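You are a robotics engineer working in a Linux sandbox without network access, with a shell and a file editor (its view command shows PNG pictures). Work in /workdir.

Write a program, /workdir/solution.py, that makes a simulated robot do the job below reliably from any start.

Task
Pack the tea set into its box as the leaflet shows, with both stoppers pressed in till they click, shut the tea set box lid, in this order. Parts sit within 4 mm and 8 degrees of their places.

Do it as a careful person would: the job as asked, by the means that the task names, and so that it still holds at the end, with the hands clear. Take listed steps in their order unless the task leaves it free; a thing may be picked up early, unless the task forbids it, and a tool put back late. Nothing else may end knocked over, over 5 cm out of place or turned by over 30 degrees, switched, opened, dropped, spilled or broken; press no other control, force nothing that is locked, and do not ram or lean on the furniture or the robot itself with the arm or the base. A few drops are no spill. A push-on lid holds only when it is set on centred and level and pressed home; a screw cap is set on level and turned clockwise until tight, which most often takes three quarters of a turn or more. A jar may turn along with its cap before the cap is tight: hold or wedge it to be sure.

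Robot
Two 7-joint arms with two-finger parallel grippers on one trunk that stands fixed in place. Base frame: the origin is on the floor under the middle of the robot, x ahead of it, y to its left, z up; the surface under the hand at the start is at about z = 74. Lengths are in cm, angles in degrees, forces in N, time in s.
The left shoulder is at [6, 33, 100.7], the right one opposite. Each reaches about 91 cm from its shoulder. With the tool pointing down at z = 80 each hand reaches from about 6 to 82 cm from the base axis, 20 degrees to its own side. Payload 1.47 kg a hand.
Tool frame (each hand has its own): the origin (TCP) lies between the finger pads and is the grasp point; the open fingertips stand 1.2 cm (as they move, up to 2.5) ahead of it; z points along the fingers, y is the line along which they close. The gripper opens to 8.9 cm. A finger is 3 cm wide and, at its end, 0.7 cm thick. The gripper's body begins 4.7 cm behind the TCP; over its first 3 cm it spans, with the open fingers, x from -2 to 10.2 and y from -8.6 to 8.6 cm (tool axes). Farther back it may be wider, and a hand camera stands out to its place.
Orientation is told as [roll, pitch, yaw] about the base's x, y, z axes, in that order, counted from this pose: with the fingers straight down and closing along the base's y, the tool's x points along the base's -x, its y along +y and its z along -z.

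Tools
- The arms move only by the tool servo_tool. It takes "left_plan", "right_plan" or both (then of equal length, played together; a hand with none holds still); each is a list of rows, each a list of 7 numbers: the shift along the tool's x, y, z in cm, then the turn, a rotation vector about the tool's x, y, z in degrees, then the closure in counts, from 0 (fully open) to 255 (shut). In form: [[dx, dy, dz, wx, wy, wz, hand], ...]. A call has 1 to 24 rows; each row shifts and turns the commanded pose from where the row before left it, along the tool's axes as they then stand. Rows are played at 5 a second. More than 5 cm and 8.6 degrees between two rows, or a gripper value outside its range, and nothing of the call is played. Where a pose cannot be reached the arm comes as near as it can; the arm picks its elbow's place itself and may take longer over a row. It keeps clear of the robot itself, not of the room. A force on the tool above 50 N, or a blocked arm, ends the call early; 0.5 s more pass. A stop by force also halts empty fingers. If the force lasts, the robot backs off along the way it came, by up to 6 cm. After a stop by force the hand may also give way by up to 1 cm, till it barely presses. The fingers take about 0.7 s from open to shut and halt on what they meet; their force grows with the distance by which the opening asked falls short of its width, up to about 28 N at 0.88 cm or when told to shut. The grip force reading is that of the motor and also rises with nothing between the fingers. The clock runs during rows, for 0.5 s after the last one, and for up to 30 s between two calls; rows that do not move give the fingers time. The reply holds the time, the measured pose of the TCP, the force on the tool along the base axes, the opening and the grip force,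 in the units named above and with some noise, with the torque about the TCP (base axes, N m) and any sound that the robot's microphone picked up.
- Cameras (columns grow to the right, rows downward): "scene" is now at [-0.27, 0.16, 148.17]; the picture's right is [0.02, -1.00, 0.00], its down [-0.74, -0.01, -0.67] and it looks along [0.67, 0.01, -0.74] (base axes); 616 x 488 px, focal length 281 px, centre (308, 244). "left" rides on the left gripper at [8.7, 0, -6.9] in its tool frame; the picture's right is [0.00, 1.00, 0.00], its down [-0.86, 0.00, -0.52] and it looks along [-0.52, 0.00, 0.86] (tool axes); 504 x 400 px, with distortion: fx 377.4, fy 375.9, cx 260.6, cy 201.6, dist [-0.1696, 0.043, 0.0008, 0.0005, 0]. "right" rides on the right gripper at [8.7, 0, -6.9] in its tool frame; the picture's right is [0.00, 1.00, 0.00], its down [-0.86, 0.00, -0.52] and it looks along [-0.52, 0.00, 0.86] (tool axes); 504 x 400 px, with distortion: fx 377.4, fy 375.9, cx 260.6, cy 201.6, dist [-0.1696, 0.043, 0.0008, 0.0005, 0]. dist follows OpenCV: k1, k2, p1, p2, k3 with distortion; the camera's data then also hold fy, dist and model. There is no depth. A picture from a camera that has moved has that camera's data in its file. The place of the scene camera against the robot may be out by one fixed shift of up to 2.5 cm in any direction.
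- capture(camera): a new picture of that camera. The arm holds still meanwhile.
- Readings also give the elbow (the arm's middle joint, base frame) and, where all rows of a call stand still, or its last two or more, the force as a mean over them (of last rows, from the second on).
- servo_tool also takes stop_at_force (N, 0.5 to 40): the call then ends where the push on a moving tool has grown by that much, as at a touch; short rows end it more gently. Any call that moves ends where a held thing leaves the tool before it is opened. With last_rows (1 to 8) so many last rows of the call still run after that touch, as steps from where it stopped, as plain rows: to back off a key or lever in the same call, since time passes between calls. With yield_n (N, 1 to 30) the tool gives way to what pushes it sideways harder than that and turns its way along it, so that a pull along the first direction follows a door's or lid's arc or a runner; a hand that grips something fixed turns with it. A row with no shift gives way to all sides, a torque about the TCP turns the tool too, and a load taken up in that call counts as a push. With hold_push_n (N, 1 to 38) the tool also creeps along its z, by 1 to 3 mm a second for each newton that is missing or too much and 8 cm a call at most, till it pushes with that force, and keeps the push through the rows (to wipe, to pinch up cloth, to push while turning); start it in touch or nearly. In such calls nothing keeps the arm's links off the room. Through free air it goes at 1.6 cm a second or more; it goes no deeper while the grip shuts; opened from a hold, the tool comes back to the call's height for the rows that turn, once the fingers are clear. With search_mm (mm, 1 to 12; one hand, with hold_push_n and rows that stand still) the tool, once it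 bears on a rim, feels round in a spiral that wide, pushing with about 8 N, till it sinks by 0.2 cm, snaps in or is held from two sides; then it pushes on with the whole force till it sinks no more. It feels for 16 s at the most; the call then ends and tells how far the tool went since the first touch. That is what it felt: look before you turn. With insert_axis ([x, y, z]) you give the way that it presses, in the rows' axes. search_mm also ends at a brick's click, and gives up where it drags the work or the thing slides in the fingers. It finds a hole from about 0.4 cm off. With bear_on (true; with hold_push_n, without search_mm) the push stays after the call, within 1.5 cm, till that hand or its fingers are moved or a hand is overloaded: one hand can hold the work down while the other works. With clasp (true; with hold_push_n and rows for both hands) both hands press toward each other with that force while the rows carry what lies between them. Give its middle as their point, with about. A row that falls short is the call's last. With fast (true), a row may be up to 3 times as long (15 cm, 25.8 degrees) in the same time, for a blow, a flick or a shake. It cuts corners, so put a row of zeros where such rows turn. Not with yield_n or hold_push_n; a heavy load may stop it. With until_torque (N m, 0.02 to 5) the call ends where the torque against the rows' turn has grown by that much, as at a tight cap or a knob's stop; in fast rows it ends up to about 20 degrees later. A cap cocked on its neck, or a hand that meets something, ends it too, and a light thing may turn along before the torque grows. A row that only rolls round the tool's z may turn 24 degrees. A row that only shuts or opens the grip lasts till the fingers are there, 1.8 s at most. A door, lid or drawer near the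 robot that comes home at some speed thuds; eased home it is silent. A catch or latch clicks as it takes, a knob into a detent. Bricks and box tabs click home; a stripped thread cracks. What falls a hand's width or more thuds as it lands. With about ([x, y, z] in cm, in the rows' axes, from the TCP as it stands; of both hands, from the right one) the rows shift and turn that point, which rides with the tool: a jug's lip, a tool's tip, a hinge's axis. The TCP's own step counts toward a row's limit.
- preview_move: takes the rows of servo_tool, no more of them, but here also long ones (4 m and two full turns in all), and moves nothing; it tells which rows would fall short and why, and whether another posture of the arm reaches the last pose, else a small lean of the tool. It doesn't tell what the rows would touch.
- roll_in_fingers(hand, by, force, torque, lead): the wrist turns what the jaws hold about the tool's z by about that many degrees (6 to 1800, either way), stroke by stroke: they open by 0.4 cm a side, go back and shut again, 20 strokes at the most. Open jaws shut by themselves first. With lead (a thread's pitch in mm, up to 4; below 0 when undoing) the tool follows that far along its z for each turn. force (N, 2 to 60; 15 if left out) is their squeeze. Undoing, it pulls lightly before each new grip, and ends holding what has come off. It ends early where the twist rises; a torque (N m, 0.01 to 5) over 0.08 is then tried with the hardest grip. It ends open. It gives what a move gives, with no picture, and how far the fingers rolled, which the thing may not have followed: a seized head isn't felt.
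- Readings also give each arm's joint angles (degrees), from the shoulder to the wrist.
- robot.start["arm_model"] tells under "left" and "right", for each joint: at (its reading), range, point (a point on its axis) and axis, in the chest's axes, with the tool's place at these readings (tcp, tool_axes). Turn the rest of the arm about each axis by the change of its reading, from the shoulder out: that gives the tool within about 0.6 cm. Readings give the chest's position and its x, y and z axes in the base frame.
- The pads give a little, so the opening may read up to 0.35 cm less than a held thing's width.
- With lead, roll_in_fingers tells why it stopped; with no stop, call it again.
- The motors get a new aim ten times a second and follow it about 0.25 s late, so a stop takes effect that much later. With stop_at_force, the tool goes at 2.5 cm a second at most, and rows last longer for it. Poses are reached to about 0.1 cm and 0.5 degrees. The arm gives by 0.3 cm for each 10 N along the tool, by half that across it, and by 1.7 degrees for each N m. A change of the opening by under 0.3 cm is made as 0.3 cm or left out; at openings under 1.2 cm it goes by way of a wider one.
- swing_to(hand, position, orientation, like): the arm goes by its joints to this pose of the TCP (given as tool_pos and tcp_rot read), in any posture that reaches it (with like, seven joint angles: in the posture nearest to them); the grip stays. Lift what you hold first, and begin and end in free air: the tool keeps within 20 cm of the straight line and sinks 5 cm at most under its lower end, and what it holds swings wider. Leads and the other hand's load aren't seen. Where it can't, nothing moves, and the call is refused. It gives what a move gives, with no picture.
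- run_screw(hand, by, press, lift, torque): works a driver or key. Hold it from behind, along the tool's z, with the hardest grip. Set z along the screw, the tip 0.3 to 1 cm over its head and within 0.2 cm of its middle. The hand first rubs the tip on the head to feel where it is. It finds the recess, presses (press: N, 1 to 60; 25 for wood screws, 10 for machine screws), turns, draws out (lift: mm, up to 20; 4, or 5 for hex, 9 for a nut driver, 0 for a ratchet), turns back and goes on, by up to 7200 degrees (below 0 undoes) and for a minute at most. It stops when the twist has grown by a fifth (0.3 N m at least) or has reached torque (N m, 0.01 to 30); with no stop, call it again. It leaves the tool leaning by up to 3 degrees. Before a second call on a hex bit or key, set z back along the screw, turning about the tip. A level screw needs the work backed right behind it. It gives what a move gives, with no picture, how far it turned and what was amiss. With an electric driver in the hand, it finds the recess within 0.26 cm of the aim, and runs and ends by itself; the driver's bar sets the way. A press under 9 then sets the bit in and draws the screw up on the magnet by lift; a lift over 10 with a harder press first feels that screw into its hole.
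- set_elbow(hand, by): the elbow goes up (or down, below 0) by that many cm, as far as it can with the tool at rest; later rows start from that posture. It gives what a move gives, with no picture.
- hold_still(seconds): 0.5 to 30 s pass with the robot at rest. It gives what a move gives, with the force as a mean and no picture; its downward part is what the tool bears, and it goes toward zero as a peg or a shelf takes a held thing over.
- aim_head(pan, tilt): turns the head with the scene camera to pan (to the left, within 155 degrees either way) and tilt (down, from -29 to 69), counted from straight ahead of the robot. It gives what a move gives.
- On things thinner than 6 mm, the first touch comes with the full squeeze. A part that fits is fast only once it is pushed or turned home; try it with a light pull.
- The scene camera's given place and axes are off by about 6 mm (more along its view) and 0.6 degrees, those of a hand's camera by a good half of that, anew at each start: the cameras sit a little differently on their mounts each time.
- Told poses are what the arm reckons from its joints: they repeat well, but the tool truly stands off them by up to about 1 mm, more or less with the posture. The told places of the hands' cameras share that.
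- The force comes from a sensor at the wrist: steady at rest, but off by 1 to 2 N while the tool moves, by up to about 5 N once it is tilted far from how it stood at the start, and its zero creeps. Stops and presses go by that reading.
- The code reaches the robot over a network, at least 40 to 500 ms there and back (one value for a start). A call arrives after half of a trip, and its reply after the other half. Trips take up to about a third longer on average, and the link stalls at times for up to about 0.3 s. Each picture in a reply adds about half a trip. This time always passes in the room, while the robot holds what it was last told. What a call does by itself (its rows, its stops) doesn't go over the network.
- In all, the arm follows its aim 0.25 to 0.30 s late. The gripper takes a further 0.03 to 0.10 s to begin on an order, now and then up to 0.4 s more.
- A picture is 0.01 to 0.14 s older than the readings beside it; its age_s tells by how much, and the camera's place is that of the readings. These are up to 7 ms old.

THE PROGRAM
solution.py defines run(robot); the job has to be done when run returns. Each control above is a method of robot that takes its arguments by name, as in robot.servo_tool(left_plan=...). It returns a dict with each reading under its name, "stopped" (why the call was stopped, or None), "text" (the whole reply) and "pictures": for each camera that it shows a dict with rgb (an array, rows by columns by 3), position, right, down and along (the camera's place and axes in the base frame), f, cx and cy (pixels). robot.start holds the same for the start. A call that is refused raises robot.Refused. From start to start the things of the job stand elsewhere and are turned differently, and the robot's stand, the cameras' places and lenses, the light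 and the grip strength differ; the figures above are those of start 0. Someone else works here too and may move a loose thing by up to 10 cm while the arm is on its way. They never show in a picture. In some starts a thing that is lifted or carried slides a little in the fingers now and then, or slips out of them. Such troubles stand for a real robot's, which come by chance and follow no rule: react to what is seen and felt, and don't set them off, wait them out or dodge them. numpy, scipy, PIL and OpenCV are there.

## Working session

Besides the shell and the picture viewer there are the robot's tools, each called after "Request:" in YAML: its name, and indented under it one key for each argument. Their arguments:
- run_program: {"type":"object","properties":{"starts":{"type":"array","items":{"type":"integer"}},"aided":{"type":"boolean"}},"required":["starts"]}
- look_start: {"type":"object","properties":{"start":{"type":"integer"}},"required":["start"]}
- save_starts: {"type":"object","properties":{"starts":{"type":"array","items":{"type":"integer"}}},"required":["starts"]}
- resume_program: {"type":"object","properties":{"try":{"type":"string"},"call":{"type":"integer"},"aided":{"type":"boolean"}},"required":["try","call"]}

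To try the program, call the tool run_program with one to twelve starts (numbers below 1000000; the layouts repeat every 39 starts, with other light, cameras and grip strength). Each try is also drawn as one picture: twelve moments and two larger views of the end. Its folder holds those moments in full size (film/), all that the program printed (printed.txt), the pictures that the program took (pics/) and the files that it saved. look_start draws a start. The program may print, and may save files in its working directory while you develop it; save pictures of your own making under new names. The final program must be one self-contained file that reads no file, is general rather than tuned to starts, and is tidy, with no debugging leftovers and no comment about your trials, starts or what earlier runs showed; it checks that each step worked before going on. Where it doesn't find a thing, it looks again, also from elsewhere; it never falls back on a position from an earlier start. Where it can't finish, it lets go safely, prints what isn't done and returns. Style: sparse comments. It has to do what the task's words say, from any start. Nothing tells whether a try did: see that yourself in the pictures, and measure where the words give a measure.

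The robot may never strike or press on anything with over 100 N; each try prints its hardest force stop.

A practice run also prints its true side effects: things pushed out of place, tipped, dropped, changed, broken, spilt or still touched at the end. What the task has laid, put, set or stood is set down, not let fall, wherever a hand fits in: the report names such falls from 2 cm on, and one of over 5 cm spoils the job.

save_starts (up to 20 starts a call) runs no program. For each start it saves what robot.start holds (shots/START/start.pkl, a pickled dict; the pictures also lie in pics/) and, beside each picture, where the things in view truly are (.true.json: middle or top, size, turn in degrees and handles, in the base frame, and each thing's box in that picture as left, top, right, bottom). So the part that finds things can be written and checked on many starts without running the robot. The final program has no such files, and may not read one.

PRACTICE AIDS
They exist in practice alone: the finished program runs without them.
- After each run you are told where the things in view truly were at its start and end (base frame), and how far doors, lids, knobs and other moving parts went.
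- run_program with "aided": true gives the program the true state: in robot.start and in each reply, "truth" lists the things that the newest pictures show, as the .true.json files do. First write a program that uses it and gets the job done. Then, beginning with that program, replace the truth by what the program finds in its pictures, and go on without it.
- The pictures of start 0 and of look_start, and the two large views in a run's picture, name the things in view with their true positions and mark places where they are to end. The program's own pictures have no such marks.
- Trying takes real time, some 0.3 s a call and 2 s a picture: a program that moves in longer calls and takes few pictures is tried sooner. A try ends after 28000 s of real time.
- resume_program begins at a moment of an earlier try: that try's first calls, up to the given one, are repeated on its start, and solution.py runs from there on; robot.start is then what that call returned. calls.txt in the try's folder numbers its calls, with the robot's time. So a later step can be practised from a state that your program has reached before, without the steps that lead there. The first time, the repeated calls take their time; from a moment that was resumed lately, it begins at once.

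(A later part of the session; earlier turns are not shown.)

```bash
cd /workdir && ls -la src dev && wc -l src/*.py && cat src/a_models.py src/b_arm.py
```

```text
dev:
total 14052
drwxr-xr-x 2 agent agent    4096 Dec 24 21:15 .
drwxr-xr-x 8 agent agent    4096 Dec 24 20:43 ..
-rw-r--r-- 1 agent agent    3376 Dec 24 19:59 ba.py
-rw-r--r-- 1 agent agent    3578 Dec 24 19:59 ba2.py
-rwxr-xr-x 1 agent agent     166 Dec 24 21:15 build.sh
-rw-r--r-- 1 agent agent     422 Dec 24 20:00 cal0.pkl
-rw-r--r-- 1 agent agent    1311 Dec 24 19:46 cam.py
-rw-r--r-- 1 agent agent    1456 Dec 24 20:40 close.py
-rw-r--r-- 1 agent agent    1585 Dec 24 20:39 col.py
-rw-r--r-- 1 agent agent     890 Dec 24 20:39 data.py
-rw-r--r-- 1 agent agent    1094 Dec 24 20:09 exp_common.py
-rw-r--r-- 1 agent agent    3049 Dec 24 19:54 k0.py
-rw-r--r-- 1 agent agent    3649 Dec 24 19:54 kin.py
-rw-r--r-- 1 agent agent     952 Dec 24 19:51 lay.py
-rw-r--r-- 1 agent agent     935 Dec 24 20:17 lay2.py
-rw-r--r-- 1 agent agent     717 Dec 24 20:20 lay3.py
-rw-r--r-- 1 agent agent    1242 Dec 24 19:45 lib0.py
-rw-r--r-- 1 agent agent     247 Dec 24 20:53 load.py
-rw-r--r-- 1 agent agent 2680752 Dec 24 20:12 m0.png
-rw-r--r-- 1 agent agent 3224082 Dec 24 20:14 m1.png
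-rw-r--r-- 1 agent agent 3074985 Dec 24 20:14 m2.png
-rw-r--r-- 1 agent agent 3025394 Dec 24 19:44 m3.png
-rw-r--r-- 1 agent agent     946 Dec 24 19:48 mk.py
-rw-r--r-- 1 agent agent     873 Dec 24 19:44 mont.py
-rw-r--r-- 1 agent agent     435 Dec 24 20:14 mont2.py
-rw-r--r-- 1 agent agent     702 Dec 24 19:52 ortho.py
-rw-r--r-- 1 agent agent    1585 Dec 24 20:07 side.py
-rw-r--r-- 1 agent agent     982 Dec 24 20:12 side2.py
-rw-r--r-- 1 agent agent    2088 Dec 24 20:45 tdet.py
-rw-r--r-- 1 agent agent     333 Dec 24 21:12 tlid.py
-rw-r--r-- 1 agent agent     757 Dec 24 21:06 tno.py
-rw-r--r-- 1 agent agent    2191 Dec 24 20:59 tplan.py
-rw-r--r-- 1 agent agent    4460 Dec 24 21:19 trace.py
-rw-r--r-- 1 agent agent     570 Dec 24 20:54 tscene.py
-rw-r--r-- 1 agent agent 1014144 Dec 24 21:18 v.png
-rw-r--r-- 1 agent agent 1232186 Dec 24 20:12 v2.png

src:
total 104
drwxr-xr-x 2 agent agent  4096 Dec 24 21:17 .
drwxr-xr-x 8 agent agent  4096 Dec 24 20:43 ..
-rw-r--r-- 1 agent agent 11039 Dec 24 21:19 a_models.py
-rw-r--r-- 1 agent agent  8581 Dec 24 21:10 b_arm.py
-rw-r--r-- 1 agent agent 16724 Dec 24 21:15 c_vision.py
-rw-r--r-- 1 agent agent  3663 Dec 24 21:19 d_scene.py
-rw-r--r-- 1 agent agent  8338 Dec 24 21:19 e_world.py
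-rw-r--r-- 1 agent agent 13152 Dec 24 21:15 f_plan.py
-rw-r--r-- 1 agent agent 20004 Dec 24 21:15 g_job.py
  273 src/a_models.py
  177 src/b_arm.py
  336 src/c_vision.py
   69 src/d_scene.py
  154 src/e_world.py
  254 src/f_plan.py
  446 src/g_job.py
 1709 total
"""Pack the tea set into its box as the leaflet shows, then shut the lid.

Units are cm, degrees and N. A tool state is (x, y, z, heading, tilt): the TCP, the compass
direction of the hand's camera side, and how far the fingers swing up toward that side.
"""
import copy
import itertools
from collections import Counter
from contextlib import contextmanager
from dataclasses import dataclass, field, replace

import cv2
import numpy as np
from scipy import ndimage
from scipy.optimize import minimize
from scipy.spatial.transform import Rotation

TABLE, TABLE_DEPTH = 74.0, 70.0
UP = np.array([0.0, 0.0, 1.0])
DOWN = np.diag([-1.0, 1.0, -1.0])
SIDES = {'left': 1, 'right': -1}
OPEN = 8.88


class Mishap(Exception):
    """A step did not work out."""


# ---------------------------------------------------------------- geometry

def sin(a):
    return np.sin(np.radians(a))


def cos(a):
    return np.cos(np.radians(a))


def wrap(a, period=360):
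    return (a + period / 2) % period - period / 2


def bearing(v):
    return np.degrees(np.arctan2(v[..., 1], v[..., 0]))


def norm(v):
    return np.linalg.norm(v, axis=-1)


def grid(*axes):
    return np.stack(np.meshgrid(*axes, indexing='ij'), -1).reshape(-1, len(axes)).astype(float)


def frame(position=(0, 0, 0), turn=(0, 0, 0)):
    """4x4 transform from a position and a rotation vector, or a turn about z."""
    T = np.eye(4)
    T[:3, 3] = position
    T[:3, :3] = cv2.Rodrigues(np.radians(UP * turn if np.isscalar(turn) else np.array(turn, float)))[0]
    return T


def apply(T, points):
    return np.asarray(points, float) @ np.swapaxes(T[..., :3, :3], -1, -2) + (
        T[:3, 3] if T.ndim == 2 else T[:, None, :3, 3])


def inverse(T):
    return np.linalg.inv(T)


def yaw_of(T):
    return float(bearing(T[:2, 0]))


def lean_of(T):
    return float(np.degrees(np.arccos(np.clip(T[2, 2], -1, 1))))


def tool_frame(state):
    state = np.asarray(state, float)
    ch, sh, ct, st = cos(state[..., 3]), sin(state[..., 3]), cos(state[..., 4]), sin(state[..., 4])
    T = np.zeros(state.shape[:-1] + (4, 4))
    T[..., :3, 0] = np.stack([ch * ct, sh * ct, st], -1)
    T[..., :3, 1] = np.stack([sh, -ch, 0 * sh], -1)
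    T[..., :3, 2] = np.stack([ch * st, sh * st, -ct], -1)
    T[..., :3, 3] = state[..., :3]
    T[..., 3, 3] = 1
    return T


def shifted(state, by):
    out = np.array(state, float)
    out[..., :3] += by
    return out


def backed_off(state, distance):
    return shifted(state, -distance * tool_frame(state)[..., :3, 2])


def between(a, b, step, turn):
    """States after a up to b, no farther apart than step and turn."""
    d = np.subtract(b, a)
    n = int(np.ceil(max(norm(d[:3]) / step, norm(d[3:]) / turn, 1e-6)))
    return a + np.arange(1, n + 1)[:, None] / n * d


def circle(r, z, n=32, centre=(0, 0)):
    a = np.arange(n) * 360 / n
    return np.c_[centre[0] + r * cos(a), centre[1] + r * sin(a), np.full(n, z)]


def outline(corners, step=None, closed=True):
    """Edge samples (point, tangent) along a polygon whose inside lies to its left."""
    corners = np.array(corners, float)
    if step is None:
        tangent = np.roll(corners, -1, 0) - np.roll(corners, 1, 0) if closed else np.gradient(corners, axis=0)
        return np.stack([corners, tangent / norm(tangent)[:, None]], 1)
    ends = zip(corners, np.roll(corners, -1, 0) if closed else corners[1:])
    return np.array([(a + (b - a) * (i + 0.5) / n, (b - a) / norm(b - a)) for a, b in ends
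                     for n in [int(np.ceil(norm(b - a) / step))] for i in range(n)])


def rectangle(x0, x1, y0, y1, z):
    return np.array([(x0, y0, z), (x1, y0, z), (x1, y1, z), (x0, y1, z)], float)


def cuboid(T, x, y, z):
    """A convex solid as six planes (normal, offset)."""
    normals = np.r_[T[:3, :3].T, -T[:3, :3].T]
    return np.c_[normals, normals @ T[:3, 3] + [x[1], y[1], z[1], -x[0], -y[0], -z[0]]]


# ---------------------------------------------------------------- the things

# Tints are log(green / red) and log(green / blue), counted from the table's.
TINTS = {'celadon': (0.21, 0.07), 'orange': (-0.58, 0.48), 'clay': (-0.27, 0.12),
         'bamboo': (-0.26, 0.48), 'black': (-0.02, -0.01), 'white': (-0.03, 0.06)}
NO_EDGES = np.zeros((0, 2, 3))


@dataclass(eq=False)
class Kind:
    name: str
    colour: str
    profile: list               # (radius, height) from the foot up
    width: float                # between the pads
    tips: float                 # height of the fingertips over the foot
    contact: float              # height at which the pads bear
    rings: list = ()            # (radius, height) of edges inside the silhouette
    marks: np.ndarray = None    # edges that show how it is turned
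    period: int = 0             # turn after which it looks the same, 0 if round
    askew: tuple = range(0, 360, 15)    # allowed headings of the grip against its x axis
    lobes: list = ()            # (x, radius, foot, top) of what stands out from the body
    cloud: np.ndarray = None
    leeway: float = 1.2         # by how much the fingers open wider than it is

    def __post_init__(self):
        self.r, self.z = np.array(self.profile, float).T
        self.radius, self.height = self.r.max(), self.z.max()
        self.round = self.cloud is None
        if self.round:
            self.cloud = np.vstack([circle(r, z, 56) for r, z in self.profile])
        self.inner = np.concatenate([NO_EDGES] + [outline(circle(r, z)) for r, z in self.rings])
        self.marks = NO_EDGES if self.marks is None else self.marks
        self.columns = np.array([(0, self.radius, 0, self.height), *self.lobes])
        self.hull = np.vstack([circle(r, z, 8, (x, 0)) for x, r, *ends in self.columns for z in ends] + [(0, 0, 0)])
        self.gape = min(self.width + self.leeway, OPEN)


def pot_marks():
    handle = [(-3.7, 0.45, 3.6), (-5.0, 0.42, 3.2), (-5.4, 0, 2.8), (-5.0, -0.42, 3.2), (-3.7, -0.45, 3.6)]
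    return np.r_[outline(handle, 0.25, False), outline(circle(0.32, 4.4, 10, (4.5, 0)))]


def pitcher_marks():
    a = np.linspace(-60, 60, 41)
    r = 2.55 + 0.53 * np.clip(1.04 - np.hypot(a, 5) / 42, 0, 1) ** 1.5
    return outline(np.c_[-r * cos(a), -r * sin(a), np.full(41, 5.2)], closed=False)


def pet_marks():
    corners = [(1.38, 0, 2.4), (0.72, 0.52, 2.45), (0.52, 0.72, 2.45)]
    return outline(np.vstack([apply(frame(turn=a), corners) for a in range(0, 360, 90)]), 0.3)


def caddy(colour):
    return Kind(f'{colour} caddy', colour, [(1.9, 0), (2.5, 0.6), (2.75, 1.1), (2.75, 3.2), (2.6, 3.7),
                                            (2.0, 4.5), (1.95, 5.0)], 5.45, 2.7, 3.1, [(1.6, 5.0)])


def stopper(colour):
    return Kind(f'{colour} stopper', colour, [(1.3, 0), (1.55, 0.9), (2.05, 0.95), (2.05, 2.0), (1.9, 2.2)],
                4.05, 1.05, 1.8)


POT = Kind('pot', 'celadon', [(1.9, 0), (2.6, 0.45), (3.2, 1.15), (3.55, 1.9), (3.62, 2.5), (3.35, 3.4),
                              (2.8, 4.15), (2.1, 4.8)], 7.2, 2.3, 2.55, [(1.75, 4.6)], pot_marks(), 360,
           [a + b for a in (0, 180) for b in range(-45, 46, 15)], [(-4.6, 0.9, 1.2, 4.0), (4.0, 1.0, 2.0, 4.6)])
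PITCHER = Kind('pitcher', 'celadon', [(1.7, 0), (2.4, 0.5), (2.85, 1.2), (2.9, 1.8), (2.8, 2.6), (2.52, 4.2),
                                      (2.55, 5.2)], 5.2, 4.2, 4.9, [(2.45, 5.2)], pitcher_marks(), 360,
               [a + b for a in (0, 180) for b in range(-45, 46, 15)])
STRAINER = Kind('strainer', 'celadon', [(1.8, 0), (1.98, 0.95), (2.92, 1.0), (2.95, 2.4)], 5.9, 1.2, 2.0,
                [(2.7, 2.4), (1.7, 0.3)])
POT_LID = Kind('pot lid', 'celadon', [(1.55, 0), (1.6, 0.65), (1.95, 0.7), (2.0, 0.9), (1.7, 1.2), (0.4, 1.5),
                                      (0.55, 2.15), (0.4, 2.55), (0.1, 2.7)], 1.15, 1.6, 2.15, (),
               outline(circle(0.17, 1.4, 8, (0.85, 0))), 360)
CUP = Kind('cup', 'celadon', [(1.4, 0), (2.0, 0.7), (2.35, 1.5), (2.42, 2.4), (2.55, 2.75), (2.5, 2.9)],
           5.05, 1.95, 2.7, [(2.25, 2.85)])
PET = Kind('tea pet', 'orange', [(1.3, 0), (1.85, 0.45), (2.05, 0.9), (2.05, 1.6), (1.8, 2.1), (1.1, 2.45)],
           4.0, 1.05, 1.45, (), pet_marks(), 90)
REST = Kind('lid rest', 'clay', [(1.55, 0), (1.7, 0.3), (1.7, 0.9), (1.4, 1.6), (1.55, 2.6)], 3.1, 1.4, 2.3,
            [(1.1, 2.6)])
SCOOP = Kind('scoop', 'bamboo', [(1.5, 0), (1.5, 1.5)], 3.0, 0.65, 1.25, period=180, askew=(0, 180),
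             lobes=[(x, 1.7, 0, 1.5) for x in (-4.4, -2.2, 2.2, 4.4)],
             cloud=np.array([(x, 1.5 * cos(a), 1.5 - 1.5 * sin(a)) for x in (-5.5, 5.5) for a in range(0, 181, 15)]))
# A scoop that lies across the reach is fetched nearer with a diagonal grip, in which it turns.
SCOOP_ASKEW = replace(SCOOP, profile=[(5.7, 0), (5.7, 1.5)], tips=0.3, contact=1.0, lobes=(), leeway=OPEN,
                      askew=[a + b for a in (0, 180) for b in (-45, -30, 30, 45)])
WHITE_CADDY, BLACK_CADDY = caddy('white'), caddy('black')
STOPPERS = WHITE_STOPPER, BLACK_STOPPER = stopper('white'), stopper('black')

# The box: origin on the table under its middle, y toward the hinge.
HALF_X, HALF_Y, RIM, FOAM = 18.2, 11.2, 3.7, 3.38
LID_DEPTH, LID_OPEN, TAB_WIDTH = 4.5, 108, 3.2
LEAFLET = np.array([(-21, -9.65, 0), (21, -9.65, 0), (21, 5.7, 26.5), (-21, 5.7, 26.5)])     # its printed face


@dataclass(eq=False)
class Seat:
    kind: Kind
    at: tuple                   # of the part's foot, in the box or on its host
    radius: float = 0           # of the pocket
    host: Kind = None


SEATS = [Seat(WHITE_CADDY, (13.7, 6, 0.8), 2.865), Seat(BLACK_CADDY, (-13.7, 6, 0.8), 2.865),
         Seat(PITCHER, (6.1, 6, 0.8), 3.03), Seat(POT, (-3, 6, 0.8), 3.785),
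         Seat(WHITE_STOPPER, (0, 0, 4.2), host=WHITE_CADDY), Seat(BLACK_STOPPER, (0, 0, 4.2), host=BLACK_CADDY),
         Seat(STRAINER, (0, 0, 4.2), host=PITCHER), Seat(POT_LID, (0, 0, 4.15), host=POT),
         Seat(REST, (12, -0.9, 2.2), 1.82), Seat(SCOOP, (0.5, -1.3, 2.8)), Seat(PET, (-12, -0.9, 2.2), 2.16),
         *[Seat(CUP, (5.85 * (i - 2.5), -7.1, 1.9), 2.48) for i in range(6)]]
KINDS = list(dict.fromkeys(seat.kind for seat in SEATS))


def box_edges():
    pockets = np.concatenate([outline(circle(s.radius, FOAM, 40, s.at)) for s in SEATS if s.radius])
    slot = (np.abs(pockets[:, 0, 0] + 3) < 4) & (np.abs(pockets[:, 0, 1] - 6) < 1.5)
    return np.r_[pockets[~slot], outline(rectangle(-5.14, 6.14, -2.94, 0.34, FOAM), 0.4),
                 outline([(-6.9, 7.05, FOAM), (-9.1, 7.05, FOAM), (-9.1, 4.95, FOAM), (-6.9, 4.95, FOAM)], 0.4, False)]


BOX_EDGES = box_edges()


def lid_frame(box, angle):
    """Origin on the hinge, y away from it along the lid, z out through the lid's top."""
    return box @ frame((0, HALF_Y, RIM), (-angle, 0, 0)) @ frame(turn=180)


@dataclass(eq=False)
class Part:
    kind: Kind
    pose: np.ndarray
    votes: dict = field(default_factory=dict)
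    weight: float = 0           # how well its place was seen
    turn_weight: float = 0      # how well its turn was seen
    seat: Seat = None

    @property
    def at(self):
        return self.pose[:3, 3]


# ---------------------------------------------------------------- the arms

CAMERA = np.array([[0, -0.856, -0.517, 8.7], [1, 0, 0, 0], [0, -0.517, 0.856, -6.9], [0, 0, 0, 1]])


def tip_ahead(opening):
    return float(np.interp(opening, [0, 1.88, 3.68, 5.4, 7.2, OPEN], [2.45, 2.52, 2.45, 2.21, 1.8, 1.21]))


def finger_balls(opening):
    """Balls (x, y, z, radius) that fill both fingers, in the tool frame."""
    y, tip = opening / 2, tip_ahead(opening)
    elbow = np.array([np.interp(opening, [0, 3.7, OPEN], [4.0, 5.6, 7.4]), tip - 7.6])
    knuckle = np.array([y + 1.2, tip - 4.7])
    balls = [(x, y + 0.35, tip - h, 0.38) for x in (-1.25, 0, 1.25) for h in (0.35, 1.3, 2.4, 3.6)]
    balls += [(x, y + 0.85, tip - h, 0.42) for x in (-0.5, 0.5) for h in (1.25, 2.2, 3.2)]
    balls += [(x, *knuckle, 1.0) for x in (-0.6, 0.6)]
    balls += [(0, *(knuckle + elbow) / 2, 1.5), (0, *elbow, 1.7)]
    return np.r_[balls, np.multiply(balls, [1, -1, 1, 1])]


BODY_BALLS = np.array([(0.2, y, -7.2, 3.1) for y in (-2.6, 0, 2.6)] +
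                      [(0, y, z, 4.0) for y in (-1.4, 1.4) for z in (-10.5, -13.5)] +
                      [(0, 0, z, 4.9) for z in (-17, -21, -25)] +
                      [(-4.6, 0, -9.3, 2.4), (-4.6, 0, -11.2, 2.4), (9.2, 0, -8.5, 2.5), (6.3, 0, -10.5, 1.6)])


class Chain:
    """Kinematics of one arm, solved for the posture with the elbow up."""

    def __init__(self, start, side):
        model = start['arm_model'][side]
        chest = frame(start['chest position'])
        chest[:3, :3] = np.transpose(start['chest axes'])
        self.rest, self.range = np.radians(model['at']), np.radians(model['range'])
        self.points = apply(chest, model['point'])
        self.axes = np.array(model['axis']) @ chest[:3, :3].T
        self.axes /= norm(self.axes)[:, None]
        self.cross = np.array([np.cross(np.eye(3), a) for a in self.axes])
        self.tcp = apply(chest, model['tcp'])
        self.tool = Rotation.from_matrix(chest[:3, :3] @ np.transpose(model['tool_axes'])).as_matrix()
        self.shoulder = self.points[0]

    def forward(self, q):
        turn = (q - self.rest)[..., None, None]
        steps = np.eye(3) + np.sin(turn) * self.cross + (1 - np.cos(turn)) * (self.cross @ self.cross)
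        R, t = np.tile(np.eye(3), (len(q), 1, 1)), np.zeros((len(q), 3))
        points, axes = np.empty((2, len(q), 7, 3))
        for i in range(7):
            points[:, i], axes[:, i] = R @ self.points[i] + t, R @ self.axes[i]
            R = R @ steps[:, i]
            t = points[:, i] - R @ self.points[i]
        return R @ self.tcp + t, R @ self.tool, points, axes

    def azimuth(self, states):
        wrist = backed_off(states, 24.7)[..., :3] - self.shoulder
        return np.degrees(np.arctan2(wrist[..., 1], np.maximum(wrist[..., 0], 3)))

    def unwound(self, states):
        """The same states, with the heading that the last joint can reach without a full turn."""
        states, azimuth = np.array(states, float), self.azimuth(states)
        states[..., 3] = azimuth + wrap(states[..., 3] - azimuth)
        return states

    def guess(self, states, T):
        upper, fore, offset = 29.77, 35.12, 7.6
        azimuth = self.azimuth(states)
        wrist = T[:, :3, 3] - 24.7 * T[:, :3, 2] - self.shoulder
        lean = np.arctan2(T[:, 0, 2] * cos(azimuth) + T[:, 1, 2] * sin(azimuth), -T[:, 2, 2])
        out, up = norm(wrist[:, :2]) - offset * np.cos(lean), wrist[:, 2] - offset * np.sin(lean)
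        d = np.clip(np.hypot(out, up), 14, 64)
        q = np.zeros((len(T), 7))
        q[:, 0] = np.radians(azimuth) * self.axes[0, 2]
        q[:, 1] = np.arctan2(out, up) - np.arccos((upper**2 + d**2 - fore**2) / (2 * upper * d)) - 0.177
        q[:, 3] = np.pi + 0.4 - np.arccos((upper**2 + fore**2 - d**2) / (2 * upper * fore))
        q[:, 5] = np.pi - lean - q[:, 1] - q[:, 3]
        q[:, 6] = np.radians(azimuth - states[:, 3]) * np.sign(self.axes[6] @ self.tool[:, 2])
        return q

    def solve(self, states):
        """Joint angles for the states, and whether each is well within the arm's range."""
        T = tool_frame(states)
        q = self.guess(states, T)
        for _ in range(10):
            tcp, R, points, axes = self.forward(q)
            error = np.c_[(T[:, :3, 3] - tcp) / 30,
                          Rotation.from_matrix(T[:, :3, :3] @ R.transpose(0, 2, 1)).as_rotvec()]
            if np.abs(error).max() < 1e-3:
                break
            J = np.concatenate([np.cross(axes, tcp[:, None] - points) / 30, axes], 2)
            J[:, 2] = 0
            step = np.linalg.solve(J @ J.transpose(0, 2, 1) + 5e-4 * np.eye(7), J @ error[..., None])[..., 0]
            q += step * np.minimum(1, 0.5 / (np.abs(step).max(1, keepdims=True) + 1e-9))
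        inside = (q > self.range[:, 0] + 0.12) & (q < self.range[:, 1] - 0.12)
        return q, (norm(error) < 0.005) & inside.all(1) & (q[:, 3] > 0.62)

    def balls(self, q):
        """Balls along the upper arm, forearm and wrist."""
        points = self.forward(q)[2]
        share = np.linspace(0, 1, 8)[:, None]
        centres = np.concatenate([points[:, None, 1] + share[3:] * (points[:, None, 3] - points[:, None, 1]),
                                  points[:, None, 3] + share[1:] * (points[:, None, 5] - points[:, None, 3])], 1)
        return centres, np.full(centres.shape[1], 6.5)


class Arm:
    def __init__(self, robot, side):
        self.robot, self.side, self.reading = robot, side, robot.start
        self.chain = Chain(robot.start, side)
        self.home = np.array([28, 48 * SIDES[side], 112, 10 * SIDES[side], 10.0])
        self.opening, self.load = OPEN, None
        self.eye, self.balance, self.wide_view = np.zeros(6), np.zeros(2), None

    def read(self, name):
        return np.array(self.reading[f'{self.side}_{name}'], float)

    @property
    def pose(self):
        T = frame(self.read('tool_pos'))
        T[:3, :3] = Rotation.from_euler('xyz', self.read('tcp_rot'), degrees=True).as_matrix() @ DOWN
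        return T

    @property
    def state(self):
        T = self.pose
        return self.chain.unwound([*T[:3, 3], bearing(T[:2, 1]) + 90, np.degrees(np.arctan2(T[2, 0], -T[2, 2]))])

    def balls(self, state):
        """The room that the arm takes up at this state."""
        links, radii = self.chain.balls(self.chain.solve(state[None])[0])
        hand = np.r_[BODY_BALLS, [(0, y, -2, 4) for y in (-2.5, 2.5)]]
        return np.r_[np.c_[links[0], radii + 1.5], np.c_[apply(tool_frame(state), hand[:, :3]), hand[:, 3] + 1.5]]

    def swing(self, state):
        T = tool_frame(state)
        self.reading = self.robot.swing_to(
            hand=self.side, position=T[:3, 3].tolist(), like=np.degrees(self.chain.solve(state[None])[0][0]).tolist(),
            orientation=Rotation.from_matrix(T[:3, :3] @ DOWN).as_euler('xyz', degrees=True).tolist())

    def play(self, rows, **options):
        closure = float(np.clip(255 * (1 - self.opening / OPEN), 0, 255))
        plan = [[*map(float, row), closure] for row in rows]
        self.reading = self.robot.servo_tool(**{f'{self.side}_plan': plan}, **options)

    def follow(self, states, **options):
        """Move through the states. Gives the reason if the move was stopped."""
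        for first in range(0, len(states), 24):
            rows, here = [], self.pose
            for goal in tool_frame(states[first:first + 24]):
                step = inverse(here) @ goal
                row = np.r_[step[:3, 3], Rotation.from_matrix(step[:3, :3]).as_rotvec(degrees=True)]
                rows.append(row / max(1, norm(row[:3]) / 4.9, norm(row[3:]) / 8.5))
                here = here @ frame(rows[-1][:3], rows[-1][3:])
            self.play(rows, **options)
            if self.reading['stopped']:
                return self.reading['stopped']
        return None

    def line(self, goal, step=1.5, **options):
        return self.follow(between(self.state, self.chain.unwound(goal), step, 4), **options)

    def grip(self, opening):
        if abs(opening - self.opening) > 0.01:
            self.opening = opening
            self.play(np.zeros((1, 6)))

    def heard(self, sound):
        return any(line.startswith('heard') and sound in line for line in self.reading['text'].splitlines())

    def look(self):
        view = View(self.robot.capture(camera=self.side)['pictures'][self.side], self.balance)
        view.mount(self.eye)
        balls = finger_balls(float(self.read('opening')))
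        view.cover_balls(apply(self.pose, balls[:, :3]), balls[:, 3] + 0.4)
        return view
```

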